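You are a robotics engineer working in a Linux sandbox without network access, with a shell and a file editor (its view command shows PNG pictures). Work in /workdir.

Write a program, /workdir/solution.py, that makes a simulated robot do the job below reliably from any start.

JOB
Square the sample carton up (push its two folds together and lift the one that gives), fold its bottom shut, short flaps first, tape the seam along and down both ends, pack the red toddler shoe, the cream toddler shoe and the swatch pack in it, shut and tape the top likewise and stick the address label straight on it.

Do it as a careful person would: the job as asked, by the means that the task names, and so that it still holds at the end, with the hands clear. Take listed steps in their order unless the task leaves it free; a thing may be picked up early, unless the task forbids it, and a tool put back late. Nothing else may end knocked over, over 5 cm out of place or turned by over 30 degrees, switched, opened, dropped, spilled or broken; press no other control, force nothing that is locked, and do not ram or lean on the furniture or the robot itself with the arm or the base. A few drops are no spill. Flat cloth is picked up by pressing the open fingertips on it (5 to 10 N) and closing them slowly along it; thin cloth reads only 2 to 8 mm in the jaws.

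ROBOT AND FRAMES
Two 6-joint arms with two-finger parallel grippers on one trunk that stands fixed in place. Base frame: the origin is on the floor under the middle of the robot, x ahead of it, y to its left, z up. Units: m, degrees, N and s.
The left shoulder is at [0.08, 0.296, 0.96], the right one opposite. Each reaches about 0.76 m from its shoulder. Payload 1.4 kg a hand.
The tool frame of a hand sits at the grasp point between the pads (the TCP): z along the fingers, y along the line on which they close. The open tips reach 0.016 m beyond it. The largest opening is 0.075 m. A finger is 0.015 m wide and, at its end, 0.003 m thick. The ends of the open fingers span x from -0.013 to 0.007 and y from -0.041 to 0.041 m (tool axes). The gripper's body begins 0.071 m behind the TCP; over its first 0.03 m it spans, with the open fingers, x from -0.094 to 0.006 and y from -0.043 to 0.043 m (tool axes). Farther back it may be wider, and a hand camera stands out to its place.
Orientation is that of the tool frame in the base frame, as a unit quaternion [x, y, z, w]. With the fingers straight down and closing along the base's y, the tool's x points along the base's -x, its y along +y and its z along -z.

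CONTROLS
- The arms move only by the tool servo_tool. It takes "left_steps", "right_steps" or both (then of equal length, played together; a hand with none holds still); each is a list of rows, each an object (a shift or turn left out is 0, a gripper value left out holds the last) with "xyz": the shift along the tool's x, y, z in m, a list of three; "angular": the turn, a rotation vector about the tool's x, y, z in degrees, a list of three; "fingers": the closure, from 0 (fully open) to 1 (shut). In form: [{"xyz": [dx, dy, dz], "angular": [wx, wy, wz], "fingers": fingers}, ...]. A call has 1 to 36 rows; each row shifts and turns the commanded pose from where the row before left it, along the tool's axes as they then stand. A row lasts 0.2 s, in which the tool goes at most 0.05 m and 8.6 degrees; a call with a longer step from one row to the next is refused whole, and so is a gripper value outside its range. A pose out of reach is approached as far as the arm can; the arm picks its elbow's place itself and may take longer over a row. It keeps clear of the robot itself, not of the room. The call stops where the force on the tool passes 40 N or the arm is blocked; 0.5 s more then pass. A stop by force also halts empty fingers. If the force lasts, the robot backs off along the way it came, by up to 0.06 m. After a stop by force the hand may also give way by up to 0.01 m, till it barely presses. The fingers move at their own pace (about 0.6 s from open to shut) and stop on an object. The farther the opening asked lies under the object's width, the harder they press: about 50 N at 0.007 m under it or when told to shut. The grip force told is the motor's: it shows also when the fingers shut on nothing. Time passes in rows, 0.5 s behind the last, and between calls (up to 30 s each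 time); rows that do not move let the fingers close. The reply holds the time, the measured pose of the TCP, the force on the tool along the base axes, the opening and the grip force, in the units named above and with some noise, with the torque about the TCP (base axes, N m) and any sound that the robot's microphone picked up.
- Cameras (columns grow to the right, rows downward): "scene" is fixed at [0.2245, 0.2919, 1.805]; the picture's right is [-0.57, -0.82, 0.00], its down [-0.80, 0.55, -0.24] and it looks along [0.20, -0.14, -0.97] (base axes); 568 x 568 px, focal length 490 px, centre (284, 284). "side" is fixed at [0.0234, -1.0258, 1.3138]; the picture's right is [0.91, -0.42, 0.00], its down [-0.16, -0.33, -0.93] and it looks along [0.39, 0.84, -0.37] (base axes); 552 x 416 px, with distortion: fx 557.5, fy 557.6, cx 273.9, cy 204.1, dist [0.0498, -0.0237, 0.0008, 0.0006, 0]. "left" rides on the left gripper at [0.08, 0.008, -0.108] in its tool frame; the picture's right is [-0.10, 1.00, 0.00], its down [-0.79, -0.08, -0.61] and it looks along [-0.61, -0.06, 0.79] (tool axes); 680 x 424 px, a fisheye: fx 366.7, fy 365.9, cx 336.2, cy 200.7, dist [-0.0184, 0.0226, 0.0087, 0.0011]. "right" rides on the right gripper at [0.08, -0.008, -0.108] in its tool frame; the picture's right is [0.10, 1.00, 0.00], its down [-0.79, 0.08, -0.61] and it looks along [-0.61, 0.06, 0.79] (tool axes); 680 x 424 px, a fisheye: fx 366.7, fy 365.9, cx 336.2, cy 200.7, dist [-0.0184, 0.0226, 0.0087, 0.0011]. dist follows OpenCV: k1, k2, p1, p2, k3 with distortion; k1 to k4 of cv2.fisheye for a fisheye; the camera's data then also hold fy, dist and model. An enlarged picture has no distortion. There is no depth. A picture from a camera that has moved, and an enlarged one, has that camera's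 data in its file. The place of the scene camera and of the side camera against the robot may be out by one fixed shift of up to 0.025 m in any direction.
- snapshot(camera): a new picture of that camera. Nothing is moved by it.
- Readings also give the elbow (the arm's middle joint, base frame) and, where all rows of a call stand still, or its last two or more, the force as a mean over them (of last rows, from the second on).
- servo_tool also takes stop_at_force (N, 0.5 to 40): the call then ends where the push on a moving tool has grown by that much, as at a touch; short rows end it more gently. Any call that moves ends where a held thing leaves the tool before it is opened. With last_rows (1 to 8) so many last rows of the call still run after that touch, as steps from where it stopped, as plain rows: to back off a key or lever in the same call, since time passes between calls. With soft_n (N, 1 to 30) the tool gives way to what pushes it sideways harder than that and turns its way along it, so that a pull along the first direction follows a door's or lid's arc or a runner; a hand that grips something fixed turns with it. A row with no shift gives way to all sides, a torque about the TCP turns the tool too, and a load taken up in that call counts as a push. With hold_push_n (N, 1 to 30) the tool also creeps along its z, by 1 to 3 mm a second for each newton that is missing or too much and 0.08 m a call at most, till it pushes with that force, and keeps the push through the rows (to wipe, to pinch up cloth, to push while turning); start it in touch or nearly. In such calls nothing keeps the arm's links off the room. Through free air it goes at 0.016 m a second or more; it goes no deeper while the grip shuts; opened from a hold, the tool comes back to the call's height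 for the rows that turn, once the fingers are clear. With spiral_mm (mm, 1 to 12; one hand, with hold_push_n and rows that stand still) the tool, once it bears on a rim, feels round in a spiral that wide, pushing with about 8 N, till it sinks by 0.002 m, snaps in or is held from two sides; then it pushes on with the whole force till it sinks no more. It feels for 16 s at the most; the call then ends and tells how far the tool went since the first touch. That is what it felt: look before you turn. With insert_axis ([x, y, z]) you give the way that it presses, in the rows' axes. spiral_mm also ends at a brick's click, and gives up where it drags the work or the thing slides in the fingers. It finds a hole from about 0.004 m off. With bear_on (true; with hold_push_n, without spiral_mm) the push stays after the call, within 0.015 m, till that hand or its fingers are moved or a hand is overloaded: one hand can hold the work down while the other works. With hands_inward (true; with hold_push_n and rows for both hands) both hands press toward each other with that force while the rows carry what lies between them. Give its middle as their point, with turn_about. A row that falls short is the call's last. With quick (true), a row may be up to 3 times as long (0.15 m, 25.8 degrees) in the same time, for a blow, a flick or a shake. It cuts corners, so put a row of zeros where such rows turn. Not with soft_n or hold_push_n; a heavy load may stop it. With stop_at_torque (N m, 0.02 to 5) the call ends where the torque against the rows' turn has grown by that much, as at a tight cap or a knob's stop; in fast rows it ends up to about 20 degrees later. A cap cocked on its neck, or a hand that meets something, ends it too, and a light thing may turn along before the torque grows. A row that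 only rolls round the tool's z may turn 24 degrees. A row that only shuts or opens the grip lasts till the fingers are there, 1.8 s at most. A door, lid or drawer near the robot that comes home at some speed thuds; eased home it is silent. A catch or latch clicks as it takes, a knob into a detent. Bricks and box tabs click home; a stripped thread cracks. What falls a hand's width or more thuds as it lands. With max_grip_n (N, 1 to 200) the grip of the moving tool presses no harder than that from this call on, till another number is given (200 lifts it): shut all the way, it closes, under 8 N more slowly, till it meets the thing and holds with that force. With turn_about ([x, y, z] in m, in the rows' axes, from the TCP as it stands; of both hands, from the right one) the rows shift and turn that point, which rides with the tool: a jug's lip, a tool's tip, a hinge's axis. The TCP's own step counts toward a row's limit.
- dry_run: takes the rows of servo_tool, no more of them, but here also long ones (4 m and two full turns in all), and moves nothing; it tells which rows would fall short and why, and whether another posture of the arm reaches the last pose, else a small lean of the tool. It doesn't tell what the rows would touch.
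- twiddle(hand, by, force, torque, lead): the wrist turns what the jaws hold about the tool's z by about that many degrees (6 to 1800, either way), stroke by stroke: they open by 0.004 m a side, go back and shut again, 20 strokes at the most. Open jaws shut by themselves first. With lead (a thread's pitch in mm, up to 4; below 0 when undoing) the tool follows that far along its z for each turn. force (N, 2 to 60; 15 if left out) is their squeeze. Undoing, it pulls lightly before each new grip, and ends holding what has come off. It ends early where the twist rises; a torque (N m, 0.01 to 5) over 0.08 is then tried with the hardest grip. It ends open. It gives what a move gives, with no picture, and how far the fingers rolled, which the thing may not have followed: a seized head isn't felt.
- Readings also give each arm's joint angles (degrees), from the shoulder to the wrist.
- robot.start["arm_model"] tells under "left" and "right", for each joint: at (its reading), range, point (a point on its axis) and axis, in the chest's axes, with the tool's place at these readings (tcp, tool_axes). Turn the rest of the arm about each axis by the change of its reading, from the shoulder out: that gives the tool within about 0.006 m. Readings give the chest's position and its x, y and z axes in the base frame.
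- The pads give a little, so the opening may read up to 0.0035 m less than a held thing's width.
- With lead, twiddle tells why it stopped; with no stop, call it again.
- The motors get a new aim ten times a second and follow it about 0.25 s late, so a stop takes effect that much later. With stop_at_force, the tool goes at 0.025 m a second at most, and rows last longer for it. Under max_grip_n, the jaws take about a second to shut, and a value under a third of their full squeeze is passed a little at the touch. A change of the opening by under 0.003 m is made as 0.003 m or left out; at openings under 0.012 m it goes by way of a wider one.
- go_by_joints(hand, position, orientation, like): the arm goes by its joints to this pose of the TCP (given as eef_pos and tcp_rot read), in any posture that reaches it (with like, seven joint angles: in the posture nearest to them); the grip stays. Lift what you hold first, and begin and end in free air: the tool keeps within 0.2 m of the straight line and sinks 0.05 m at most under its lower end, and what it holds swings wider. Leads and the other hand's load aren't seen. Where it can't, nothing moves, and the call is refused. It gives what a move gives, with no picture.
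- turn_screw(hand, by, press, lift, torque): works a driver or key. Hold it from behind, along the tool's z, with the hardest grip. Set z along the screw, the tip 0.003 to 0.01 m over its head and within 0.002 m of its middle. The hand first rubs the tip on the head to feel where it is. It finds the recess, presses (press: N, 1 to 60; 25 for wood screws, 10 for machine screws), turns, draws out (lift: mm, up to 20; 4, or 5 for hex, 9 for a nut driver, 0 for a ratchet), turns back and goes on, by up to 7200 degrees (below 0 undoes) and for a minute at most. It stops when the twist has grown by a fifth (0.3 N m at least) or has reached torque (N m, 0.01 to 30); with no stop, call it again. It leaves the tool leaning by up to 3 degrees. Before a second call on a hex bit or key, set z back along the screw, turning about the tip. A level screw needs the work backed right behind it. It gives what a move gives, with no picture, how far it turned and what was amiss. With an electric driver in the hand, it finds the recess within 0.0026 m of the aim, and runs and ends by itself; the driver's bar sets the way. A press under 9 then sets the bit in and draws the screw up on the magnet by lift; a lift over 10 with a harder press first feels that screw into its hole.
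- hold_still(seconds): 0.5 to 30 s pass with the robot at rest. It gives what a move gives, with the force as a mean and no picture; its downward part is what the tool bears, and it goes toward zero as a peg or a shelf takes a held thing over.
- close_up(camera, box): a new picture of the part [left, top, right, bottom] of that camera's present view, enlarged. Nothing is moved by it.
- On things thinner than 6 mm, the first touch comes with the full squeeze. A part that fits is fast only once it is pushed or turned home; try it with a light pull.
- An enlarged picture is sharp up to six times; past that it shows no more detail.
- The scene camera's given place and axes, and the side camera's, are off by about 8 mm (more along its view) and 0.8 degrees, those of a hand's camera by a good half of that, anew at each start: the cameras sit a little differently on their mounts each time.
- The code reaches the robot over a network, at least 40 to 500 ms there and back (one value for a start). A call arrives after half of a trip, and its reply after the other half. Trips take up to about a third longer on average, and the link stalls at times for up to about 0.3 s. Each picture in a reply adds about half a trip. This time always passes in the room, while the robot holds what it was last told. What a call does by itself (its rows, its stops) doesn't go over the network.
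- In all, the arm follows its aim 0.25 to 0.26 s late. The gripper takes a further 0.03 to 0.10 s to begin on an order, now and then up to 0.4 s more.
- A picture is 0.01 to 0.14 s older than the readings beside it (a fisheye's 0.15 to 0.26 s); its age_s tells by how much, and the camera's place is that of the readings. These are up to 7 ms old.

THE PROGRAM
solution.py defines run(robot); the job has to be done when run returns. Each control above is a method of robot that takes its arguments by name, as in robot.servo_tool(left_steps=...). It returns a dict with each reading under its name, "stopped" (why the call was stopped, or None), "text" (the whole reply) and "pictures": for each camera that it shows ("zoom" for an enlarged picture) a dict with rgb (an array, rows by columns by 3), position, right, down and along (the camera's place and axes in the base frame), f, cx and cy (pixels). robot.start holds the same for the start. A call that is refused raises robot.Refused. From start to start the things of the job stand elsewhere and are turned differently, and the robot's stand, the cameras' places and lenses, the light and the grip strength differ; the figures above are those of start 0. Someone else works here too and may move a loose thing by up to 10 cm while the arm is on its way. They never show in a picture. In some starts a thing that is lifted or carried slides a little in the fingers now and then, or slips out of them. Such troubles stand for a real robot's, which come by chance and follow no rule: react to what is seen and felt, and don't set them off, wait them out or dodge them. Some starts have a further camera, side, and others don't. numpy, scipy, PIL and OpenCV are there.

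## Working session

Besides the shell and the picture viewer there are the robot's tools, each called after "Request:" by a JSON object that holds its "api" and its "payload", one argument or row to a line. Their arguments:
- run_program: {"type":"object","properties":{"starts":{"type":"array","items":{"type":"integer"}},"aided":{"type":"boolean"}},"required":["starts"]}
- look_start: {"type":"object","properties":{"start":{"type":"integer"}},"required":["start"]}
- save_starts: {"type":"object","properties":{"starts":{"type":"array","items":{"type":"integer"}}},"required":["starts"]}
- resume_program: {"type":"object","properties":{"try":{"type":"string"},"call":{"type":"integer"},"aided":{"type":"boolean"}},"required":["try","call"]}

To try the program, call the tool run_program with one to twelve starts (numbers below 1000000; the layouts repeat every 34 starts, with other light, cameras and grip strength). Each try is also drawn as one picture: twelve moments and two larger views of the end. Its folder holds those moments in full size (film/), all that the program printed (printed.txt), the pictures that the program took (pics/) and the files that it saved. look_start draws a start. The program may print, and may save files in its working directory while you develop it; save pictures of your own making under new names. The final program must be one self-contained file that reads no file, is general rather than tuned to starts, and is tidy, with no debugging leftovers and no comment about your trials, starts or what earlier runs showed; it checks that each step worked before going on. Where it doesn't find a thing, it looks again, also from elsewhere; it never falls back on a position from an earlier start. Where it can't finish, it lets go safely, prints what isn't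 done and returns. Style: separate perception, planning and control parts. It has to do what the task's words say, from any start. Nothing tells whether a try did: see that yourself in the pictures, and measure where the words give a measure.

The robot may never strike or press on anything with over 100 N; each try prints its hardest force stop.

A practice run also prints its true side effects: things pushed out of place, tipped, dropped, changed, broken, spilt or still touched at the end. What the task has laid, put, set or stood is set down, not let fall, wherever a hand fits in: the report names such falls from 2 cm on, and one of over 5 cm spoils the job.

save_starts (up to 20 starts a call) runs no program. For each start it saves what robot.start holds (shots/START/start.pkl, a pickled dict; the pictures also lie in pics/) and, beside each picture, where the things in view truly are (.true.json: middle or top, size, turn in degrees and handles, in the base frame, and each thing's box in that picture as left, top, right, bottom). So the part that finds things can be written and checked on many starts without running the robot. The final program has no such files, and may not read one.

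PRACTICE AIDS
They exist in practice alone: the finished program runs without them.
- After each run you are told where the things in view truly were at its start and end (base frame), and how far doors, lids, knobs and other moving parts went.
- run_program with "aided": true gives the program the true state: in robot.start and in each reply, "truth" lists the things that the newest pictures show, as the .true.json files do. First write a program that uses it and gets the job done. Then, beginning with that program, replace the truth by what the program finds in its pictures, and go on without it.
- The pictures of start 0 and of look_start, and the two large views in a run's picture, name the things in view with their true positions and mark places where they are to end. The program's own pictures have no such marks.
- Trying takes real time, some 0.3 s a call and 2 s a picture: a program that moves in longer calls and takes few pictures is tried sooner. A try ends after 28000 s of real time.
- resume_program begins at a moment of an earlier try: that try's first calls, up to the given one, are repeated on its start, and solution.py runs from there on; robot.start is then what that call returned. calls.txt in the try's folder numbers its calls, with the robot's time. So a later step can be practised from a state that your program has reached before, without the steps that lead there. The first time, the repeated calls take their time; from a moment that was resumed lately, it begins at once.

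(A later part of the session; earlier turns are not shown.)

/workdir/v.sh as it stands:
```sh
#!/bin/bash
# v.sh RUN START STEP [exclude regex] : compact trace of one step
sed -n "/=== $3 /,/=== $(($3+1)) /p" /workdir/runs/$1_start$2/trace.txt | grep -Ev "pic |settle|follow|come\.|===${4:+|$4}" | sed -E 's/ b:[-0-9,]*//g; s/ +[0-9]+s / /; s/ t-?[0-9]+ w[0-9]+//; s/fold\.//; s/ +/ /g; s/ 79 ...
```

```bash
cd /workdir; sed -n 343,487p src/e_job.py
```

```text
    def handle(self, stroke):
        """Plays a stroke that needs no feeling, and looks at what came of it."""
        come, *work, go = stroke.phases.values()
        self.come(come)
        self.hoped = [stroke.result]
        for paths in work:
            self.arms.work(paths)
        self.arms.move(go, step=0.02)
        self.see_carton(stroke.result, self.carton)

    def drag(self, stroke):
        """Slides the flat carton; the hands lead by as much as its friction holds them back."""
        def led(hand, aim):
            """No hand is sent much lower than it has got, for the carton may lie on something."""
            return aim.shifted(lead[hand] + UP * max(arms.point(hand)[2] - 0.015 - aim.point[2], 0))

        arms, lead, flat = self.arms, {hand: ZERO for hand in SIDE}, stroke.result
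        self.come(stroke.phases['come'])
        self.hoped = [flat] if isinstance(self.carton, FlatCarton) else [flat.opened(40), flat.opened(20), flat]
        for aims in zip(*stroke.phases['pull'].values()):
            arms.work({hand: [led(hand, aim)] for hand, aim in zip(SIDE, aims)}, 0.007)
            for hand, aim in zip(SIDE, aims):
                lead[hand] = at_height(lead[hand] + 0.7 * (aim.point - arms.point(hand)), 0).clip(-0.045, 0.045)
        rise = stroke.phases['go']['left'][0].point - stroke.phases['pull']['left'][-1].point
        arms.work({hand: [arms.where(hand), arms.where(hand).shifted(rise)] for hand in SIDE})
        self.carton = self.hoped[0]
        self.stand_aside()
        self.see_carton(*self.hoped)

    @retried
    def shift(self, goal):
        """Brings the carton as close to the goal as the hands can."""
        def distance(carton):
            carton = carton.flattened() if flat else carton
            return math.hypot((goal.heading - carton.heading) / 7, np.linalg.norm((goal.centre - carton.centre)[:2]) / 0.016)

        flat = isinstance(goal, FlatCarton)
        for _ in range(7):
            if distance(self.carton) < 1:
                return
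            stroke = (plan_drag if flat else plan_shift)(self.carton, self.bench, goal)
            if distance(stroke.result) > distance(self.carton) - 0.5:
                return
            (self.drag if flat else self.handle)(stroke)

    def turn_round(self):
        heading = self.carton.heading + 180
        for liked in (self.carton.centre, self.station.centre, self.station.centre - AHEAD * 0.04):
            self.shift(replace(self.carton, centre=turning_spot(liked, self.bench), heading=heading))
            if abs(self.carton.heading - heading) < 60:
                self.carton = self.carton.moved(0, 0, -180)
                return
        raise Trouble('the carton does not turn round')

    @retried
    def stand_up(self):
        arms = self.arms
        beside_gun = np.array([0.4, self.bench.things['gun'].centre[1] - 0.25, TABLE])
        self.station = plan_tape(Carton(beside_gun, -85, SHUT), self.bench, movable=True).place
        if isinstance(self.carton, FlatCarton) or self.carton.lying:
            self.square()
            stroke = feasible(plan_stand(self.carton, self.bench, self.station), 3)
            phases, (hand,) = stroke.phases, stroke.phases['come']
            self.stand_aside(of_hand(hand, 'right', 'left'))
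            self.hoped = [stroke.result, replace(self.carton, shear=-40)]
            self.come(phases['come'])
            if arms.lag(hand)[2] < -0.008:
                raise Trouble('a finger rests on the flap')
            arms.move(phases['grasp'], step=0.01)
            arms.settle(hand)
            arms.work(phases['hook'], 0.008)
            arms.grip(hand, 0, 25)
            if arms.opening(hand) < 0.0015:
                arms.move({hand: (phases['come'][hand] + phases['grasp'][hand])[::-1]})
                raise Trouble('the fingers missed the flap')
            arms.work(phases['swing'])
            arms.grip(hand, 0.03)
            arms.work(phases['set'], 0.006)
            arms.move(phases['go'], step=0.015)
            self.see_carton(*self.hoped, self.carton)
        if isinstance(self.carton, FlatCarton) or self.carton.lying:
            raise Trouble('the carton did not stand up')

    @retried
    def tip(self, lying):
        if self.carton.lying != lying:
            self.handle(self.ready(partial(plan_tip, goal=self.station)))
        if self.carton.lying != lying:
            raise Trouble('the carton did not turn over')

    # --- Folding ---

    @retried
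    def square(self):
        arms = self.arms
        if isinstance(self.carton, Carton) and abs(self.carton.shear) < 15:
            return
        stroke = self.ready(plan_square)
        phases, along = stroke.phases, self.carton.along
        felt = {hand: ZERO for hand in SIDE}
        self.hoped = [stroke.result] + [replace(stroke.result, shear=shear) for shear in (-45, -65)]

        def work(paths, step=0.012, effort=1):
            arms.work({hand: [aim.shifted(felt[hand], push=aim.push * effort) for aim in path] for hand, path in paths.items()}, step)

        def closing():
            """How much the hands still lack of their way toward each other."""
            return (arms.lag('left') - arms.lag('right')) @ along

        if isinstance(self.carton, FlatCarton):
            self.come(phases['come'])
            work(phases['touch'], 0.005)
            if any(arms.lag(hand)[2] < -0.015 for hand in SIDE):
                raise Trouble('a fingertip does not get down beside its fold')
            work(phases['close'], 0.005)
            felt = {hand: -along * (arms.lag(hand) @ along) - UP * arms.lag(hand)[2].clip(-0.005, 0.005) for hand in SIDE}
            if abs((felt['left'] - felt['right']) @ along) > 0.022:
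                raise Trouble('the fingertips missed the folds')
            work(phases['lift'], 0.005)
            lifted = closing()
            if lifted < -0.04:
                raise Trouble('the fingertips lost the folds')
            work(phases['press'])
            work(phases['raise'])
            for effort in (1, 1.4, 1.9):
                work({hand: path[-1:] for hand, path in phases['raise'].items()}, effort=effort)
                if -0.045 < closing() < lifted + 0.0055 - 0.009 * (effort - 1):
                    break
            else:
                work({hand: [replace(path[-1], push=path[-1].push * share) for share in (1, 0)] for hand, path in phases['close'].items()})
                raise Trouble('the fold did not give')
            work(phases['open'], effort=effort)
            work(phases['regrip'])
        else:
            self.come({hand: [path[-1].shifted(UP * up) for up in (0.1, 0.003)] for hand, path in phases['regrip'].items()})
        for name in ('erect', 'bear', 'yield', 'overbend'):
            work(phases[name], 0.02 if name == 'yield' else 0.012)
        arms.wait(14)
        work(phases['ease'])
        arms.move(phases['go'])
        self.see_carton(*self.hoped, self.carton)
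        if isinstance(self.carton, FlatCarton) or abs(self.carton.shear) > 15:
            raise Trouble('the carton is not square')

    def push_flaps(self, name, paths):
```

```bash
cd /workdir/an; python3 ends2.py 075 2>&1 | cut -c1-200; cat ends2.py | head -60
```

```text
75:135  3.0   3.0 | lat    0   -1    4    3 | run  -28  -23   39  111 | lag run  -3  -1  -3 lat   7  10   9 | rips 0122 0110100 | leg lat    1    0 z  -10  -58 
75:135  3.5   4.0 | lat    0   -1    2    0 | run  -30  -30   30  106 | lag run   0   3   1 lat   5   7   7 | rips 0122 0101100 | leg lat    1    0 z   -9  -62 -
75:136  0.0  -0.5 | lat    0   -2   -1    0 | run  -22  -22   32  107 | lag run   0   4   4 lat   1   6   5 | rips 0122 01110100 | leg lat   -3   -3 z  -20  -64 the tape does not 
75:136  1.5   0.0 | lat    1    0    0    2 | run  -25  -25   27  110 | lag run  -3   6   6 lat   0   7   7 | rips 0122 01111000 | leg lat    0   -2 z  -22  -69 the tape does not 
75:136  0.0   0.5 | lat   -7  -11  -14  -13 | run  -20  -20   32  117 | lag run  -3   4   6 lat   0   7   8 | rips 0110s 10000000 | leg lat  -16  -16 z  -20  -67 
75:136  0.0   0.5 | lat    5    8    3    7 | run  -20  -20   30  116 | lag run  -4   5   6 lat   0   7   6 | rips 0122 01111000 | leg lat    2    3 z  -25  -67 
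75:136  1.0  -1.5 | lat    8    6    7   -5 | run  -22  -22   31  145 | lag run  -2   8  -6 lat   2   6  32 | rips 0122  | leg lat    -    7 z    -   12 the roller has lef
75:136  0.5   0.5 | lat    8    6    6   10 | run  -24  -23   31  109 | lag run  -2   4   6 lat   2   9   8 | rips 0122 01110100 | leg lat    5    5 z  -23  -66 -
75:136  2.5  -2.5 | lat   16   16   17   14 | run  -20  -20   30  113 | lag run  -3   8   9 lat   3   7   6 | rips 0020 0s11102s01 | leg lat   10   10 z  -21  -64 the tape does not 
75:136  0.0  -2.0 | lat   -6  -11   -6   -5 | run  -19  -20   37  139 | lag run   0   4  -8 lat   4   4   3 | rips 0122 0000000 | leg lat  -15  -15 z  -16  -62 
75:136  0.0  -3.0 | lat    3    3    3    3 | run  -20  -20   33  143 | lag run  -2   5 -10 lat   2   4   9 | rips 0122  | leg lat    -    3 z    -   12 the roller has lef
75:136  0.0   1.0 | lat    2    0    0    1 | run  -23  -23   31  106 | lag run   0   3   6 lat   2   6   4 | rips 0122 011111s10 | leg lat   -5   -5 z  -21  -67 
75:136  1.5   3.0 | lat   -1   -4   -2    0 | run  -26  -25   27  106 | lag run  -2   7   9 lat   5   9   7 | rips 0122 011111s10 | leg lat   -3   -3 z  -24  -69 -
75:137 -0.5   0.5 | lat    9   10    5    6 | run  -20  -18   41  110 | lag run  -3  -1   0 lat   1   6   6 | rips 0122 0101100 | leg lat    5    3 z   -9  -55 
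75:137 -1.5  -1.5 | lat    8   10    3    5 | run  -18  -20   37  109 | lag run  -3   1   1 lat   0   6   6 | rips 0112 0101100 | leg lat    7    0 z  -10  -55 -
75:137 -1.0  -0.5 | lat    9    8    8   10 | run  -17  -16   38  110 | lag run  -3   3   5 lat   0   5   3 | rips 0112 0101011s0 | leg lat    3    3 z  -13  -59 
75:137 -0.5  -1.0 | lat    9    4    6    6 | run  -19  -18   31  106 | lag run  -3   5   8 lat   2   6   7 | rips 0112 0101011s0 | leg lat    1    3 z  -19  -63 -
75:138 -2.0  -1.5 | lat    3    6    0    0 | run  -24  -26   32  105 | lag run   0   3   5 lat   0   6   8 | rips 0122 0101100 | leg lat    3   -5 z  -12  -57 
75:138 -3.0  -3.5 | lat    4    7    4    4 | run  -27  -27   32  105 | lag run   0   3   4 lat   0   5   5 | rips 0122 0101100 | leg lat    3   -2 z  -11  -56 -
75:138 -0.5   3.0 | lat    7    6    0    3 | run  -22  -22   28  108 | lag run  -1   8   8 lat   1  10   8 | rips 0122 0101011s0 | leg lat   -3   -2 z  -18  -60 what the fingers h
75:138 -0.5  -0.5 | lat    3    2    3   -1 | run  -24  -23   30  104 | lag run  -2   6   9 lat   2   6   9 | rips 0122 0100111s0 | leg lat   -2   -5 z  -16  -56 -
75:139 10.5  12.0 | lat    5   -1   -2    2 | run  -31  -32   23   97 | lag run  -1   6  11 lat   2  11  10 | rips 0122 01010100 | leg lat    5   -1 z  -19  -68 what the fingers h
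75:139  4.5  10.5 | lat   -2   -5   -4   -2 | run  -28  -29   29  102 | lag run  -1   3   7 lat   1   7   8 | rips 0122 01011000 | leg lat   -4   -5 z  -18  -69 -
75:139  5.5   8.5 | lat    3   -2    2    3 | run  -27  -26   29  104 | lag run  -1   5   8 lat   4   7   6 | rips 0122 0111011s0 | leg lat    0    0 z  -25  -65 
75:139  8.5  13.5 | lat   -2   -6   -3   -3 | run  -29  -27   26  100 | lag run  -2   6  10 lat   3   8  10 | rips 0122 111102s10 | leg lat   -4   -5 z  -25  -64 -
75:140 -0.5   4.0 | lat    4    6    4    5 | run  -16  -17   32  113 | lag run  -2  10  12 lat   2   8  10 | rips 0112 01001100 | leg lat    2    1 z  -16  -55 
75:140 -1.0   0.5 | lat    9    4    3    6 | run  -14  -17   33  115 | lag run   0   9  10 lat   3   9   8 | rips 0112 01001100 | leg lat    1    1 z  -15  -50 -
75:140  1.0   5.0 | lat    1   -1    5    4 | run  -21  -20   33  114 | lag run   0  10  10 lat   7  10  12 | rips 0122 0101011s0 | leg lat    0    1 z  -20  -64 
75:140  1.0   4.0 | lat    4    2    3    3 | run  -19  -18   35  113 | lag run  -2   7   9 lat   4   7   9 | rips 0112 0101011s0 | leg lat    0    1 z  -17  -60 -
75:141 -1.0  -6.5 | lat    9    6    1    4 | run  -17  -15   42  117 | lag run  -4   0  -2 lat   1   6   6 | rips 0122 0101100 | leg lat    1    0 z   -9  -51 
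75:141 -2.0  -6.5 | lat    7    5    0    3 | run  -16  -17   40  117 | lag run  -2   1  -2 lat   1   6   7 | rips 0112 0101100 | leg lat    0    0 z  -11  -59 -
75:141 -3.0 -11.0 | lat    7    3    4    2 | run  -13  -13   38  142 | lag run  -2   6 -12 lat   2   7  17 | rips 0122  | leg lat    -    4 z    -   11 the roller has lef
75:142 -1.5   5.5 | lat    4    8    4    4 | run  -31  -31   27   98 | lag run  -3   1   4 lat  -1   3   5 | rips 0122 0110100 | leg lat    7    2 z  -17  -62 
75:142 -1.5   4.0 | lat    3    6    4    2 | run  -31  -30   27  102 | lag run  -2   2   1 lat   0   5   7 | rips 0122 0101100 | leg lat    8   -1 z  -17  -63 -
75:142  3.0   5.5 | lat    2   -1    2    2 | run  -30  -28   28  101 | lag run   0   4   6 lat   3   7   7 | rips 0122 011111s10 | leg lat    0   -1 z  -24  -67 
75:142  4.5   7.0 | lat    0    0    0   -2 | run  -28  -28   23   97 | lag run  -1   8  12 lat   1   6   9 | rips 0122 011102s10 | leg lat   -2   -3 z  -25  -66 -
75:143  5.0  -8.0 | lat    4   -1    1    2 | run  -14  -15   36  116 | lag run  -1   9  10 lat   7  12  13 | rips 0112 01010100 | leg lat    0    1 z  -20  -65 
75:143  5.0  -8.0 | lat    3   -1   -5    1 | run  -15  -17   31  114 | lag run  -1  12  14 lat   4  14  15 | rips 0112 01110100 | leg lat   -1    0 z  -23  -61 -
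75:143  1.0  -9.5 | lat    4    0    0    1 | run  -14  -17   42  114 | lag run   0   2   4 lat   4   9   9 | rips 0122 0100111s0 | leg lat   -3   -2 z  -14  -69 
75:143  1.0  -8.5 | lat    2   -3   -1    0 | run  -13  -14   40  115 | lag run  -1   5   7 lat   6  10  10 | rips 0122 0100111s0 | leg lat   -6   -3 z  -14  -70 -
75:144  6.0  15.5 | lat    3   -1    1    2 | run  -25  -24   32  105 | lag run  -1   4   7 lat   3   7   8 | rips 0122 01011000 | leg lat    2    0 z  -19  -67 
75:144  6.5  15.0 | lat   -3   -2   -1   -3 | run  -27  -27   30  105 | lag run  -1   4   6 lat   1   6   8 | rips 0122 01011000 | leg lat   -3   -6 z  -18  -67 -
75:144  6.5  15.0 | lat    0   -2    0    0 | run  -26  -26   29  105 | lag run  -2   6   8 lat   2   7   8 | rips 0122 010111s10 | leg lat    0   -1 z  -19  -67 
75:144  5.5  12.0 | lat    4    0    2    4 | run  -24  -24   28  107 | lag run  -2   8   9 lat   3   7   8 | rips 0122 011111s10 | leg lat    2    0 z  -23  -68 -
75:145  4.0  13.0 | lat    4    1    2    3 | run  -30  -31   29  105 | lag run   2   5   4 lat   3   8   8 | rips 0122 0101100 | leg lat    5    0 z   -9  -56 
75:145  4.0  12.5 | lat    0    0    1    0 | run  -32  -30   32  105 | lag run   0   2   4 lat   4   7   9 | rips 0122 0101100 | leg lat    0   -1 z  -10  -60 -
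75:145  5.0  10.5 | lat    2   -1   -1    1 | run  -26  -28   25  103 | lag run   0   8  11 lat   4  10  10 | rips 0122 011111s10 | leg lat    2   -2 z  -28  -69 
75:145  6.0  11.0 | lat    2    0   -4    0 | run  -31  -31   20   99 | lag run   0  10  13 lat   2  12  12 | rips 0112 0111011s0 | leg lat    0   -2 z  -24  -62 -
75:146 -1.5  -3.5 | lat   10    8    5    3 | run  -13  -14   46  113 | lag run  -3  -1   0 lat   0   6   6 | rips 0122 0101100 | leg lat    0   -1 z   -6  -54 what the fingers h
75:146  3.5   0.5 | lat    3    2    0    0 | run  -20  -20   40  110 | lag run  -3   0   1 lat   1   8   8 | rips 0122 0101100 | leg lat   -3   -4 z  -11  -55 -
75:146 -2.0  -3.5 | lat    8   10    7    9 | run  -15  -13   40  114 | lag run  -3   3   5 lat   2   7   4 | rips 0122 0101011s0 | leg lat    0    2 z  -13  -61 what the fingers h
75:146 -3.5  -3.5 | lat    9   10    8    8 | run  -13  -12   43  116 | lag run  -2   2   4 lat   1   5   4 | rips 0122 0101011s0 | leg lat    0    1 z  -15  -69 -
from ends import *
def slides(d):
    return [(float(l.split()[2]),float(l.split()[4])) for l in open(d+'/trace.txt') if 'HELD' in l]
if __name__=='__main__':
    from multiprocessing import Pool
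    D=[d for r in sys.argv[1:] for d in sorted(glob.glob('../runs/%s_start*'%r))]
    for d,S in zip(D,Pool(2).map(one,D)):
        for s,h in zip(S,slides(d)):
            c=s['calls']; f=lambda i,k:'%4d'%c[i][2][k] if len(c)>i and c[i][2] is not None else '   -'
            print(s['run'],'%4.1f %5.1f'%h,'| lat',*[f(i,1) for i in range(4)],'| run',*[f(i,0) for i in range(4)],'| lag run',*['%3d'%x[1][0] for x in c[1:4]],'lat',*['%3d'%x[1][1] for x in c[1:4]],'| rips',''.join(str(x[4])+'s'*x[5] for x in c[:4]),''.join(str(x[4])+'s'*x[5] for x in c[4:]),'| leg lat',f(6,1),f(len(c)-2,1),'z',f(5,2),f(len(c)-2,2),s.get('msg','')[:18])
```

```bash
cd /workdir; W=150 ./v.sh 075 136 5 "L\.|roll|grasp|put_back|release" | head -60; cat runs/075_start136/printed.txt | grep -i "trying" 
```

```text
 SEE gun [500 259] 12.7 err [6 -6] -0.3 
 PLAN strain 0.03
 99 use_gun.HOLD r[1 0 1]f15 c[440 -87 876] h-109 t:-,0,0,1 
107 grip left 0.000 -> 0.0220 ('red tape gun', True, 'in tool', '[-52 24 16]', 'at', '[495 265 769]', 13.0, 0)
109 lift.use_gun.LIFT l[-4 -1 0] c[441 -87 876] h-109 t:-,0,0,2 H[-49 23 16] 
 HELD droop 0.0 slide -0.5
113 L l[2 1 1] t:-,0,-,2 H[-55 15 12] 
114 L l[1 -1 4]f10 H[-54 19 11] rip
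115 L l[8 2 9]f10 H[-57 21 10] rip rip
116 L l[7 2 8]f10 t:-,0,0,3 H[-57 21 11] rip rip
117 L l[4 -2 1] H[-56 17 10] 
118 L l[5 1 5]f8 r[-1 -3 1]f17 c[442 -87 876] h-109 H[-52 14 10] rip
119 L l[6 1 6]f8 H[-52 14 10] rip
120 L l[5 2 -2]f8 H[-51 15 10] rip
121 L l[5 2 -4]f8 H[-51 14 10] 
122 L l[4 2 -4]f8 H[-51 15 10] rip
123 L l[5 2 -5]f8 H[-51 15 10] 
124 L l[1 -2 -3] r[0 0 1]f15 H[-55 16 11] 
125 L.CUT l[3 -8 1] H[-57 17 11] snap
126 L.GO l[1 -3 4] H[-55 16 8] 
132 grip left 0.055 -> 0.0549 ('red tape gun', True, 'in tool', '[-66 20 10]', 'at', '[502 259 769]', 14.0, 0)
134 use_gun.RELEASE r[2 -1 0] c[441 -87 876] h-109 t:0,0,-,- 
 SEE carton 0.2s [444 -92] -110.8 err [3 -5] -1.1 
!! Trying again: the tape does not cover the seam.
137 draw_back.let_go.tape l[1 -1 5] r[2 -1 -1] 
 SEE carton 0.2s [444 -92] -111.0 
 SEE gun [508 252] 13.4 err [6 -7] -0.6 
 PLAN strain 0.03
144 use_gun.HOLD r[7 5 2]f15 c[445 -89 876] h-109 t:-,0,-3,5 
150 grip left 0.000 -> 0.0217 ('red tape gun', True, 'in tool', '[-49 23 17]', 'at', '[503 258 769]', 14.0, 0)
152 lift.use_gun.LIFT l[-4 -1 -1] c[446 -89 876] h-109 t:-,0,-4,- H[-47 24 18] 
 HELD droop 1.5 slide 0.0
156 L l[-3 0 -5] H[-60 15 15] 
157 L l[-1 -3 3]f10 H[-58 20 14] rip
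158 L l[9 4 8]f10 H[-58 21 13] rip rip
159 L l[9 4 8]f10 t:-,0,-4,5 H[-59 22 14] rip rip
160 L l[4 -1 1] c[447 -89 876] h-109 t:-,0,-4,6 H[-58 17 13] 
161 L l[3 -2 6]f7 r[6 3 3]f17 H[-54 14 13] rip
162 L l[4 -1 10]f7 H[-53 14 13] rip
163 L l[4 -1 -1]f7 H[-53 15 13] rip
164 L l[3 -1 -1]f7 H[-53 14 13] rip
165 L l[3 -1 -3]f7 H[-53 14 13] 
166 L l[4 -1 -2]f7 H[-54 14 13] 
167 L l[1 -5 -1] r[7 6 2]f15 H[-58 16 14] 
168 L.CUT l[2 -5 3] H[-58 17 13] snap
169 L.GO l[0 -3 6] H[-58 15 12] 
174 grip left 0.055 -> 0.0549 ('red tape gun', True, 'in tool', '[-60 18 13]', 'at', '[498 258 769]', 16.0, 0)
176 use_gun.RELEASE r[0 2 1] c[448 -88 876] h-109 t:0,0,-,- 
 SEE carton 1.0s [451 -93] -110.5 err [3 -5] -1.0 
!! Trying again: the tape does not cover the seam.
179 draw_back.let_go.tape l[0 1 3] r[2 -1 -1] 
 SEE carton 0.1s [452 -93] -110.5 
 SEE gun [504 252] 15.0 err [6 -6] -1.0 
 PLAN strain 0.03
186 use_gun.HOLD r[7 5 2]f15 c[452 -89 876] h-109 t:-,0,-4,4 
193 grip left 0.000 -> 0.0217 ('red tape gun', True, 'in tool', '[-51 21 14]', 'at', '[498 258 769]', 15.0, 0)
195 lift.use_gun.LIFT l[-3 -4 1] c[453 -90 876] h-109 t:-,0,-4,5 H[-50 21 16] 
 HELD droop 0.0 slide 0.5
199 L l[-4 0 -2] c[454 -90 876] h-109 t:-,0,-4,- H[-56 14 11] 
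200 L l[-1 -3 5]f10 H[-54 19 11] rip
Trying again: the tape does not cover the seam.
Trying again: the tape does not cover the seam.
Trying again: the roller has left the carton.
Trying again: what the fingers held has left them.
Trying again: the tape does not cover the seam.
Trying again: the roller has left the carton.
```

```bash
cd /workdir; grep -n "def taped" -A32 src/b_perception.py; cat dev/h.py | head -120
```

```text
259:def taped(look, carton, z):
260-    """For each twelfth of the carton's middle line, from left to right: whether its colour differs from the card's beside it."""
261-    def colour(along, offsets):
262-        points = [carton.spot(along + step, offset, z) for step in (-0.003, 0, 0.003) for offset in offsets]
263-        return np.median([look.at(look.red, points), look.at(look.yellow, points)], axis=1)
264-
265-    return [np.linalg.norm(colour(along, (-0.014, -0.008, 0.008, 0.014)) - colour(along, (-0.04, -0.034, 0.034, 0.04))) > 0.05
266-            for along in (np.arange(12) - 5.5) * LENGTH / 12]
267-
268-
269-def flap_angle(look, carton, outward):
270-    """How far the upper long flap on the side `outward` is folded, by where its free edge shows: 0 if none does, None if it is hidden."""
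271-    spread = np.linspace(-0.46, 0.46, 23)[:, None] * carton.along * LENGTH
272-    contrasts = {}
273-    for angle in range(14, 66):
274-        edge = carton.on_flap(outward, angle, FLAP)[0] + spread
275-        edge = edge[look.at(look.hidden, edge) < 0.5]
276-        if len(edge) < 12:
277-            return None
278-        sides = [look.at(look.bright, edge + outward * step) for step in (-0.002, 0.002)]
279-        contrasts[angle] = np.median(np.abs(np.log(sides[0] / sides[1])))
280-    return max(contrasts, key=contrasts.get) if max(contrasts.values()) > 0.15 else 0
281-
282-
283-def find_gun(look):
284-    """The handle is a bar of a brighter red than the shoe's; the head beside it tells which way round and which way up the gun lies."""
285-    scarlet = look.clean(look.reddish & (look.bright * np.exp(look.red) > 0.52), 0.002)
286-    red = look.clean(look.reddish & morph(scarlet, cv2.MORPH_DILATE, 0.003 / look.pixel), 0.002)
287-    for part, place, length, width in look.patches(red, TABLE + 0.035, 0.001):
288-        if 0.075 < length < 0.155 and width < 0.055 and in_reach(place, 0.9):
289-            gun = max(guns_with_handle(place, length), key=partial(head_likeness, look))
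290-            x, agreement = look.fit(part, lambda x: nudged(gun, x).handle(), 3, reach=0.006)
291-            covered = gun.cant == 180

# ---------------- dev harness ----------------
import sys as _sys, pickle as _pk, time as _time, traceback as _tb, os as _os
np.set_printoptions(precision=3, suppress=True, linewidth=200)
_logf = None
_print = print
def _p(*a):
    _print(*a, file=_logf, flush=True)
def _print2(*a):
    _p('!!', *a); _print(*a)
class _Rec:
    def __init__(s, robot, calls):
        s._r = robot; s.Refused = robot.Refused; s._f = open('log.pkl', 'wb'); s.calls = calls; s.start = robot.start; s.T = {}; s.fresh = set(); s.npic = 0; s.time = 0
        s._note(robot.start); _pk.dump(('start', {'call': calls}, s._code(robot.start)), s._f)
    def _note(s, r):
        s.time = r.get('time', s.time); s.fresh = set()
        for t in r.get('truth') or []:
            n = t['name']
            if n == 'toddler shoe': n = 'red shoe' if t['size'][2] < 0.0445 else 'cream shoe'
            n = n.replace('sample carton ', ''); s.T[n] = t; s.fresh.add(n)
    @staticmethod
    def _code(r): return {**r, 'pictures': {k: {**p, 'rgb': cv2.imencode('.png', np.asarray(p['rgb'], np.uint8))[1]} for k, p in r.get('pictures', {}).items()}}
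    def __getattr__(s, name):
        def call(**kw):
            r = getattr(s._r, name)(**kw); s.calls += 1; s._note(r); _pk.dump((name, kw, s._code(r)), s._f); s._f.flush()
            if r.get('pictures'): _p('   pic', s.calls, name, kw['camera'])
            return r
        return call
def _true_carton(T, fresh):
    th = [abs(o - T[k]['now']) for k, o in (('right wall', 0), ('left wall', 0), ('back wall', 180)) if k in fresh]
    def fit(t):
        c, s = cos_sin(t); u = np.array([c, 0, s]); n = np.array([-s, 0, c]); A = []; B = []
        mid = {'front': np.zeros(3), 'left': np.array([-.12, 0, .0018]) + .085 * u + .0018 * n, 'right': np.array([.12, 0, .0018]) + .085 * u - .0018 * n, 'back': .17 * u + [0, 0, .0036]}
        for k, m in mid.items():
            if k + ' wall' in fresh: A.append(m); B.append(T[k + ' wall']['centre'])
            for e, sg in (('bottom', -1), ('top', 1)):
                if f'{k} {e} flap' in fresh: A.append(m + LEFTWARD * sg * (.0505 if k in ('front', 'back') else .0468)); B.append(T[f'{k} {e} flap']['pivot'])
        if len(A) < 3 or np.linalg.svd(np.array(A) - np.mean(A, 0))[1][1] < .02: return None
        A = np.array(A); B = np.array(B); R, e = Rotation.align_vectors(B - B.mean(0), A - A.mean(0)); R = R.as_matrix()
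        return e, B.mean(0) + R @ (.085 * u + [0, 0, .0018] - A.mean(0)), R, t
    return fit(th[0] if th else 90)
def _mm(v): return '[' + ' '.join('%d' % round(x * 1000) for x in v) + ']'
def _state(r):
    c = _true_carton(r.T, r.fresh); g = lambda k: '%d' % r.T[k]['now'] if k in r.fresh else '-'
    return ('c%s h%d t%d w%d ' % (_mm(c[1]), heading_of(c[2][:, 0]), math.degrees(math.asin(np.clip(c[2][2, 1], -1, 1))), c[3]) if c else '') + ' '.join(e[0] + ':' + ','.join(g(f'{k} {e} flap') for k in ('left', 'right', 'front', 'back')) for e in ('bottom', 'top'))
_TRUE = {'gun': ('red tape gun', Gun, 0, 360), 'label': ('address label', Label, -90, 360), 'red shoe': ('red shoe', Shoe, 0, 180), 'cream shoe': ('cream shoe', Shoe, 0, 180), 'swatch pack': ('swatch pack', Swatch, 0, 180)}
def _held(r, job):
    k = job.held and _TRUE[job.held.name][0]
    if k not in r.fresh: return ''
    tcp, R = job.arms.pose(job.held.hand); t = r.T[k]
    return 'H%s' % _mm((t['centre'] - tcp) @ R) + (' y%d t%d' % (t['yaw'], t['tilt']) if job.held.name != 'gun' else '')
def _hook(r, job):
    G = globals(); move = Arms.move
    def move2(self, paths, *a, **k):
        f = _sys._getframe(1); tag = []
        while f and len(tag) < 3:
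            if isinstance(f.f_locals.get('self'), Job) or f.f_code.co_name == 'settle': tag.append(f.f_code.co_name)
            ph = f.f_locals.get('phases') or getattr(f.f_locals.get('stroke'), 'phases', None)
            if isinstance(ph, dict):
                tag += [n.upper() for n, p in ph.items() if p is paths or n == f.f_locals.get('name')]; break
            f = f.f_back
        try: move(self, paths, *a, **k)
        finally:
            _p('%3d %4ds %-24s' % (r.calls, r.time, '.'.join(tag)), ' '.join('%s%s%s' % (h[0], _mm(self.lag(h)), 'f%d' % np.linalg.norm(self.aim[h].push) if self.aim[h].push.any() else '') for h in paths), _state(r), _held(r, job), ' '.join(w for w in self.heard.replace(',', ' ').split() if w.isalpha()))
    Arms.move = move2
    grip = Arms.grip
    def grip2(self, hand, opening, *a):
        if SHOTS and not opening: r.snapshot(camera=hand)
        if SHOTS and opening and job.held: r.snapshot(camera=hand)
        grip(self, hand, opening, *a); tcp, R = self.pose(hand)
        n = min((n for n in r.T if n in [v[0] for v in _TRUE.values()]), key=lambda n: np.linalg.norm(tcp - r.T[n]['centre']), default=None)
        _p('%3d grip %s %.3f -> %.4f' % (r.calls, hand, opening, self.opening(hand)), n and (n, n in r.fresh, 'in tool', _mm((r.T[n]['centre'] - tcp) @ R), 'at', _mm(r.T[n]['centre']), r.T[n]['yaw'], r.T[n]['tilt']))
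    Arms.grip = grip2
    def diff(tag, f, t, per):
        bad = f is None or t is not None and (np.linalg.norm((f.centre - t.centre)[:2]) > .014 or abs(wrap(f.heading - t.heading, per)) > 8)
        _p('   SEE', tag, 'NONE' if f is None else '%s %.1f' % (_mm(f.centre[:2]), f.heading), 'err %s %.1f' % (_mm((f.centre - t.centre)[:2]), wrap(f.heading - t.heading, per)) if f and t else '', 'shear %.0f' % f.shear if getattr(f, 'shear', 0) else '', 'BAD' * bool(bad and f))
        return bad
    li = Look.__init__; seef = open('see.pkl', 'wb')
    def li2(self, view, white, balls=()): li(self, view, white, balls); self.args = white, balls, r.calls
    Look.__init__ = li2
    def rec(name, look, args, f, t):
        d = lambda o: o and (type(o).__name__, vars(o))
        _pk.dump((name, look.view.origin, look.view.axes, *look.args, [d(a) for a in args], d(f), d(t)), seef); seef.flush()
    def finder(name, fn):
        def find(look):
            f = fn(look); k, C, o, per = _TRUE[name]; t = C(np.array(r.T[k]['centre']), r.T[k]['yaw'] + o) if k in r.T else None
            rec(name, look, (), f, t)
            if name == 'gun' and (f and f.cant or k in r.fresh and r.T[k]['tilt']): _p('   CANT', f and f.cant, 'true', k in r.fresh and (r.T[k]['tilt'], r.T[k]['centre'], r.T[k]['yaw'], r.T[k]['handles'][0][2]))
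            if t and not f and not (look.view.shows(look.view.project(t.centre)) and look.at(look.hidden, [t.centre])[0] < .5): return f
            return t if diff(name, f, t, per) and HELP and t else f
        return find
    for n in FINDERS: FINDERS[n] = finder(n, FINDERS[n])
    fc = G['find_carton']
    def fc2(look, e, *a, **k):
        t0 = _time.process_time(); f = fc(look, e, *a, **k); c = _true_carton(r.T, r.fresh)
        a = (e, *a); e = f or e; t = c and replace(e, centre=c[1], heading=e.heading + wrap(heading_of(c[2][:, 0]) - e.heading, 180))
        rec('carton', look, a, f, t); free = look.hidden[look.view.silhouette(e.boxes())].mean() < .05
        return t if diff('carton %.1fs' % (_time.process_time() - t0), f, t, 180) and HELP and t and (f or free) else f
    G['find_carton'] = fc2
    fl = G['find_label_on_carton']; ib = G['is_background']
    def fl2(look, e):
        f, c = fl(look, e); k = r.T['address label']; t = Label(np.array(k['centre']), k['yaw'] - 90); rec('label over', look, (e,), f, t); tc = _true_carton(r.T, set(r.T))
        diff('label over %s z%d t%d dh %s true dh %.1f' % (_mm((t.centre - c.centre)[:2] @ c.axes[:2, :2]), (t.centre[2] - c.top) * 1000, k['tilt'], f and round(f.heading - c.heading, 1), wrap(t.heading - heading_of(tc[2][:, 0]), 180)), f, t, 180); return f, c
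    G['find_label_on_carton'] = fl2
    fh = G['find_held_gun']
    def fh2(look, m, a):
        d, s = fh(look, m, a); _p('   HELD droop %.1f slide %.1f' % (d, s @ a[:, 2] * 1000)); _pk.dump(('held', look.view.origin, look.view.axes, *look.args, m, a, vars(job.carton)), seef); seef.flush(); return d, s
    G['find_held_gun'] = fh2
    def ib2(views):
        a, b = (cv2.getRectSubPix(v.rgb, (15, 9), v.project(p).tolist()).mean((0, 1)) + 4 for v, p in views); _p('   BG', views[0][0].project(views[0][1]).round(), (b / a).round(2)); return ib(views)
    G['is_background'] = ib2
    take = Job.lift
    def take2(self, *a):
        take(self, *a)
        if SHOTS: r.snapshot(camera=self.held.hand)
    Job.lift = take2
    ready = Job.ready
    def ready2(self, plan):
        s = ready(self, plan); _p('   PLAN strain %.2f' % s.strain); return s
    Job.ready = ready2
```

```bash
cd /workdir; grep -n -B4 "tape does not cover\|roller has left\|has left them" runs/075_start136/trace.txt | cut -c1-170; grep '=== ' runs/075_start136/trace.txt; cat an/show.py
```

```text
156-134  378s use_gun.RELEASE          r[2 -1 0] c[441 -87 876] h-109 t-89 w89 b:99,102,90,90 t:0,0,-,-  
157-   pic 135 close_up scene
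158-   SEE carton 0.2s [444 -92] -110.8 err [3 -5] -1.1  
159-   pic 136 close_up scene
160:!! Trying again: the tape does not cover the seam.
--
203-176  485s use_gun.RELEASE          r[0 2 1] c[448 -88 876] h-109 t-89 w89 b:99,102,90,90 t:0,0,-,-  
204-   pic 177 close_up scene
205-   SEE carton 1.0s [451 -93] -110.5 err [3 -5] -1.0  
206-   pic 178 close_up scene
207:!! Trying again: the tape does not cover the seam.
--
323-284  754s lay_strip                l[-2 0 -5] c[459 -90 876] h70 t-89 w89 b:99,99,90,90 t:0,-,4,- H[-56 14 14] 
324-285  757s lay_strip                l[2 -3 5]f10 c[459 -90 876] h70 t-89 w89 b:99,99,90,90 t:0,-,4,- H[-53 20 14] rip
325-286  760s lay_strip                l[9 6 6]f10 c[459 -90 876] h70 t-89 w89 b:99,99,90,90 t:0,-,4,- H[-53 20 14] rip rip
326-287  765s lay_strip                l[29 -17 88]f10 c[459 -90 876] h70 t-89 w89 b:99,99,90,90 t:0,-,4,- H[-52 14 12] rip rip
327:!! Trying again: the roller has left the carton.
--
350-307  823s settle.grasp             l[2 -1 1] c[463 -91 876] h70 t-89 w89 b:100,99,90,90 t:0,-,4,-3  
351-308  824s settle.grasp             l[-5 3 -3] c[463 -91 876] h70 t-89 w89 b:100,99,90,90 t:0,0,4,-  
352-309 grip left 0.000 -> 0.0217 ('red tape gun', True, 'in tool', '[-45 23 17]', 'at', '[499 253 769]', 13.0, 0)
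353-311  832s lift.take2.use_gun.LIFT  l[0 0 0] c[464 -91 876] h70 t-89 w89 b:100,99,90,90 t:0,-,-,-2 H[15 10 91] 
354:!! Trying again: what the fingers held has left them.
--
700-610 1627s use_gun.RELEASE          r[1 -3 6] c[494 -26 792] h-105 t89 w89 b:-,89,90,- t:90,90,90,90  
701-   pic 611 close_up scene
702-   SEE carton 0.2s [496 -31] -105.7 err [3 -5] -0.2  
703-   pic 612 close_up scene
704:!! Trying again: the tape does not cover the seam.
--
750-654 1727s lay_strip                l[-1 -1 1] c[493 -26 792] h-105 t89 w89 b:-,89,90,90 t:90,90,90,90 H[-54 15 12] 
751-655 1729s lay_strip                l[2 -3 3]f10 c[493 -26 792] h-105 t89 w89 b:-,89,-,90 t:90,90,90,90 H[-51 19 13] rip
752-656 1733s lay_strip                l[6 4 5]f10 c[493 -26 792] h-105 t89 w89 b:-,89,90,90 t:90,90,90,90 H[-54 20 12] rip rip
753-657 1737s lay_strip                l[6 -13 40]f10 c[493 -26 792] h-105 t89 w89 b:-,89,90,90 t:90,90,90,90 H[-51 16 11] rip rip
754:!! Trying again: the roller has left the carton.
=== 0 find the things (call 0, real 0s)
=== 1 square the carton up (call 32, real 53s)
=== 2 stand it bottom up (call 51, real 126s)
=== 3 fold the short bottom flaps (call 65, real 162s)
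=== 4 fold the long bottom flaps (call 82, real 230s)
=== 5 tape the bottom (call 94, real 272s)
=== 6 lay the carton down (call 372, real 1212s)
=== 7 stand it on its bottom (call 381, real 1234s)
=== 8 pack the swatch pack (call 390, real 1259s)
=== 9 turn the free end to the right (call 418, real 1327s)
=== 10 pack the red shoe (call 453, real 1405s)
=== 11 pack the cream shoe (call 488, real 1487s)
=== 12 fold the short top flaps (call 516, real 1544s)
=== 13 fold the long top flaps (call 534, real 1598s)
=== 14 tape the top (call 561, real 1701s)
=== 15 stick the label on (call 778, real 2419s)
=== 16 press the label down (call 807, real 2540s)
# show.py cols size RUN:call,call ... -> pics/a.png
from log import *
cols,size=int(sys.argv[1]),int(sys.argv[2]); ims=[]
for a in sys.argv[3:]:
    run,calls=a.split(':'); L=load(run); c0=L[0][1].get('call',0)
    for c in calls.split(','):
        im=pic(L[int(c)-c0])['rgb'].copy(); cv2.putText(im,f'{run[-3:]}:{c}',(5,25),0,.8,(255,255,0),2); ims.append(im)
h=max(i.shape[0]/i.shape[1] for i in ims)
ims=[np.pad(i,((0,int(i.shape[1]*h)-i.shape[0]+1),(0,0),(0,0))) for i in ims]
sheet(ims,cols,(size,int(size*h)))
```

```bash
cd /workdir; python3 an/show.py 3 500 075_start136:136,178,612 && echo ok; grep -n "rips\|L\b" /dev/null; sed -n '/=== 14/,/=== 15/p' runs/075_start136/trace.txt | grep -E "pic|!!|HELD" | tr '\n' ' ' | cut -c1-1500
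```

```text
ok
   pic 563 close_up scene    pic 571 close_up scene    pic 587 close_up scene    HELD droop 2.5 slide -2.5    pic 611 close_up scene    pic 612 close_up scene !! Trying again: the tape does not cover the seam.    pic 615 close_up scene    pic 617 close_up scene    pic 635 close_up scene    HELD droop 0.0 slide -2.0    pic 653 close_up scene    HELD droop 0.0 slide -3.0 !! Trying again: the roller has left the carton.    pic 665 close_up scene    pic 667 close_up scene    pic 685 close_up scene    HELD droop 0.0 slide 1.0    pic 706 close_up scene    pic 707 close_up scene    pic 716 close_up scene    pic 725 close_up scene    pic 734 close_up scene    pic 736 close_up scene    pic 756 close_up scene    HELD droop 1.5 slide 3.0    pic 777 close_up scene    pic 778 close_up scene 
```

View /workdir/pics/a.png

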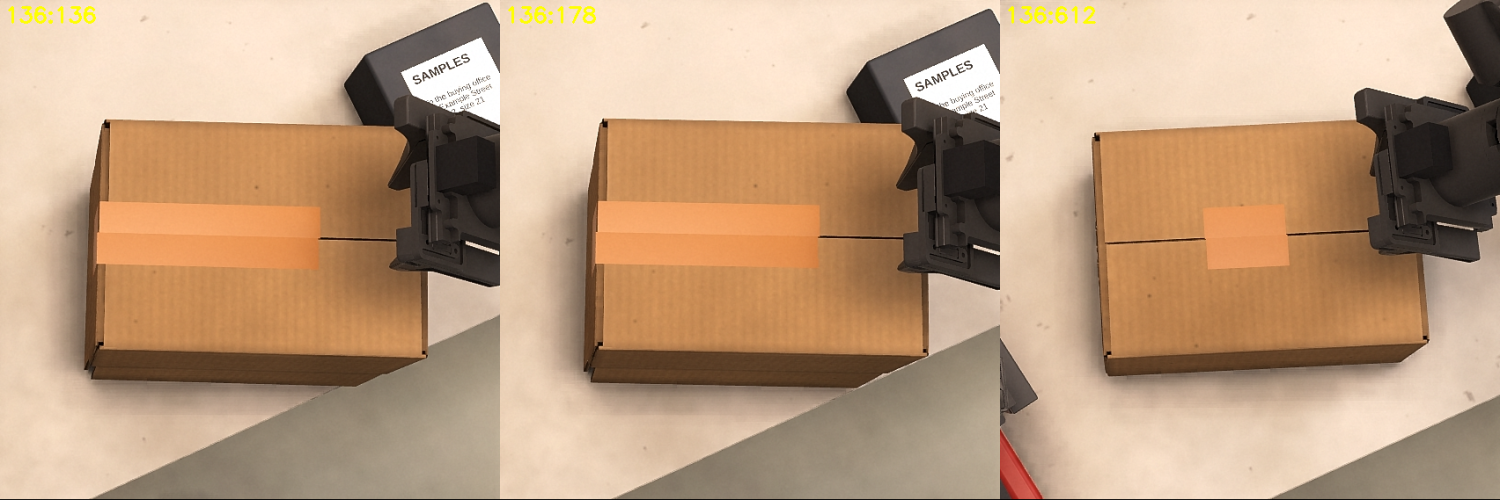

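```bash
cd /workdir; sed -n 1,135p src/b_perception.py; cat an/looks.py; cat an/ck.py
```

```text
# ======================================================================================================
# PERCEPTION
# ======================================================================================================

BOX_EDGES = [(a, a + bit) for a in range(8) for bit in (1, 2, 4) if not a & bit]


class View:
    """A picture with its camera."""

    def __init__(self, picture):
        self.rgb = np.asarray(picture['rgb'], np.uint8)
        self.origin = np.array(picture['position'], float)
        self.axes = np.column_stack([picture['right'], picture['down'], picture['along']])
        self.focus = np.array([picture['f'], picture.get('fy', picture['f'])], float)
        self.middle = np.array([picture['cx'], picture['cy']], float) - 0.5
        self.fisheye = picture['dist'] if picture.get('model') == 'fisheye' else None

    def placed(self, origin, axes):
        view = copy.copy(self)
        view.origin, view.axes = origin, axes
        return view

    def project(self, points):
        local = (np.asarray(points) - self.origin) @ self.axes
        if self.fisheye is None:
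            return self.middle + self.focus * local[..., :2] / local[..., 2:]
        radius = np.linalg.norm(local[..., :2], axis=-1, keepdims=True) + 1e-9
        angle = np.arctan2(radius, local[..., 2:]).clip(0, 1.4)
        angle = angle * np.polyval([*self.fisheye[::-1], 1], angle ** 2)
        return self.middle + self.focus * local[..., :2] * angle / radius

    def on_level(self, pixels, z):
        """Where the rays through pixels of an undistorted picture meet the level z."""
        flat = (np.asarray(pixels, float) - self.middle) / self.focus
        rays = np.concatenate([flat, np.ones_like(flat[..., :1])], -1) @ self.axes.T
        return self.origin + rays * (z - self.origin[2]) / rays[..., 2:]

    def pixel_size(self, point):
        return np.linalg.norm(point - self.origin, axis=-1) / self.focus[0]

    def shows(self, pixels):
        return ((pixels > 3) & (pixels < np.array(self.rgb.shape[1::-1]) - 4)).all(-1)

    def silhouette(self, boxes):
        image = np.zeros(self.rgb.shape[:2], np.uint8)
        for box in boxes:
            points = self.project(box.corners() if self.fisheye is None else edge_points([box]))
            cv2.fillConvexPoly(image, cv2.convexHull(np.round(points * 16).astype(np.int32)), 1, shift=4)
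        return image > 0


def edge_points(boxes, count=10):
    """Points along the boxes' edges, leaving out the very short ones."""
    ends = np.array([box.corners() for box in boxes])[:, BOX_EDGES].reshape(-1, 2, 3)
    ends = ends[np.linalg.norm(ends[:, 0] - ends[:, 1], axis=1) > 0.012]
    share = ((np.arange(count) + 0.5) / count)[:, None]
    return (ends[:, :1] * (1 - share) + ends[:, 1:] * share).reshape(-1, 3)


def disc(radius):
    return cv2.getStructuringElement(cv2.MORPH_ELLIPSE, (2 * max(1, round(radius)) + 1,) * 2)


def morph(mask, operation, radius):
    return cv2.morphologyEx(mask.astype(np.uint8), operation, disc(radius)) > 0


def blobs(mask):
    """The connected parts of a mask with their holes filled, largest first."""
    contours = cv2.findContours(mask.astype(np.uint8), cv2.RETR_EXTERNAL, cv2.CHAIN_APPROX_NONE)[0]
    for contour in sorted(contours, key=cv2.contourArea, reverse=True):
        yield cv2.drawContours(np.zeros(mask.shape, np.uint8), [contour], 0, 1, -1) > 0


def filled(mask):
    contours = cv2.findContours(mask.astype(np.uint8), cv2.RETR_EXTERNAL, cv2.CHAIN_APPROX_NONE)[0]
    return cv2.drawContours(np.zeros(mask.shape, np.uint8), contours, -1, 1, -1) > 0


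def hull(mask):
    corners = cv2.convexHull(np.argwhere(mask)[:, ::-1].astype(np.int32))
    return cv2.fillConvexPoly(np.zeros(mask.shape, np.uint8), corners, 1) > 0


def signed_distance(mask):
    inside, outside = (cv2.distanceTransform(part.astype(np.uint8), cv2.DIST_L2, 5) for part in (mask, ~mask))
    return np.where(mask, 0.5 - inside, outside - 0.5).clip(-1000, 1000).astype(float)


def sample(image, pixels):
    return map_coordinates(image, np.moveaxis(pixels[..., ::-1], -1, 0), order=1, mode='nearest')


def outline_of(view, boxes):
    """Which of the boxes' edge points lie on their outline in the view."""
    pixels = view.project(edge_points(boxes))
    silhouette = filled(morph(view.silhouette(boxes), cv2.MORPH_CLOSE, 0.005 / view.pixel_size(boxes[0].centre)))
    return view.shows(pixels) & (sample(signed_distance(silhouette), pixels) > -1.3)


def table_white(view):
    """The table's colour in a view."""
    spots = np.stack(np.meshgrid(np.arange(0.3, 0.68, 0.01), np.arange(-0.5, 0.55, 0.01), [TABLE]), -1).reshape(-1, 3)
    pixels = view.project(spots)
    columns, rows = pixels[view.shows(pixels)].astype(int).T
    colours = view.rgb[rows, columns].astype(float)
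    if len(colours) < 50:
        raise Trouble('the table is not in view')
    blue = colours[:, 2]
    low, high = np.percentile(blue[blue >= 0.68 * np.percentile(blue, 98)], (45, 80))
    return np.median(colours[(blue >= low) & (blue <= high)], axis=0)


class Look:
    """A view with its colours against the table's (how red, yellow and bright) and the part that the arms hide."""

    def __init__(self, view, white, balls=()):
        self.view = view
        self.pixel = (view.origin[2] - TABLE - 0.05) / view.focus[0]
        level = (cv2.GaussianBlur(view.rgb.astype(np.float32), (0, 0), 0.7) + 2) / (white + 2)
        self.red = np.log(level[..., 0] / level[..., 1])
        self.yellow = np.log(level[..., 1] / level[..., 2])
        self.bright = level[..., 1]
        warm = self.red + self.yellow
        self.brown = (warm > 0.27) & (self.red > 0.3 * self.yellow) & (self.red < 1.5 * self.yellow) & (self.bright > 0.045)
        self.card = self.brown & (warm < 0.85) & (self.bright > 0.2)
        self.reddish = (self.red > 0.35) & (self.yellow < 0.35 * self.red)
        self.blue = (self.yellow < -0.2) & (self.red < 0.05)
        self.dark = (self.bright < 0.45) & (np.abs(self.red) + np.abs(self.yellow) < 0.3) | (self.bright < 0.1)
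        hidden = np.zeros(self.red.shape, np.uint8)
        for ball in balls:
            centre = np.clip(view.project(ball[:3]), -1e5, 1e5).astype(int)
            cv2.circle(hidden, tuple(centre.tolist()), int((ball[3] + 0.012) / view.pixel_size(ball[:3])), 1, -1)
"""all recorded looks of a finder"""
from cal import *
def sees(run):
    f=open(f'/workdir/runs/{run}/see.pkl','rb'); out=[]
    while 1:
        try: out.append(pickle.load(f))
        except Exception: return out
def looks(run,name):
    L=None
    for s in sees(run):
        if s[0]!=name: continue
        L=L or load(run); base=L[0][1].get('call',0) if isinstance(L,list) else 0
        try: r=L[s[5]]
        except Exception: continue
        p=r[2]['pictures']
        if 'zoom' in p: yield s,Look(V(p['zoom']).placed(s[1],s[2]),s[3],s[4])
from pl import *
import pickle
class _Any:
    def __init__(s,*a,**k): pass
def ck(run,call):
    class U(pickle.Unpickler):
        def persistent_load(s,i): return None if i=='robot' else getattr(M,i,None) or type(i,(_Any,),{})
    return U(open(f'/workdir/runs/{run}/ck{call}.pkl','rb')).load()[1]
BN=['tip']*2+['fing']*8+['palm']*6+['wr1','wr2','stalk','cam']+['motor','fend','f8','f6','f4','bulge','elb','u1','u2','u3','u4']
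def nearest(b,boxes):
    d=np.min([x.distance(b[:,:3])-b[:,3] for x in boxes],0); o={}
    for n,v in zip(BN,d): o[n]=min(o.get(n,999),round(v*1000))
    return {k:v for k,v in o.items() if v<25}
```

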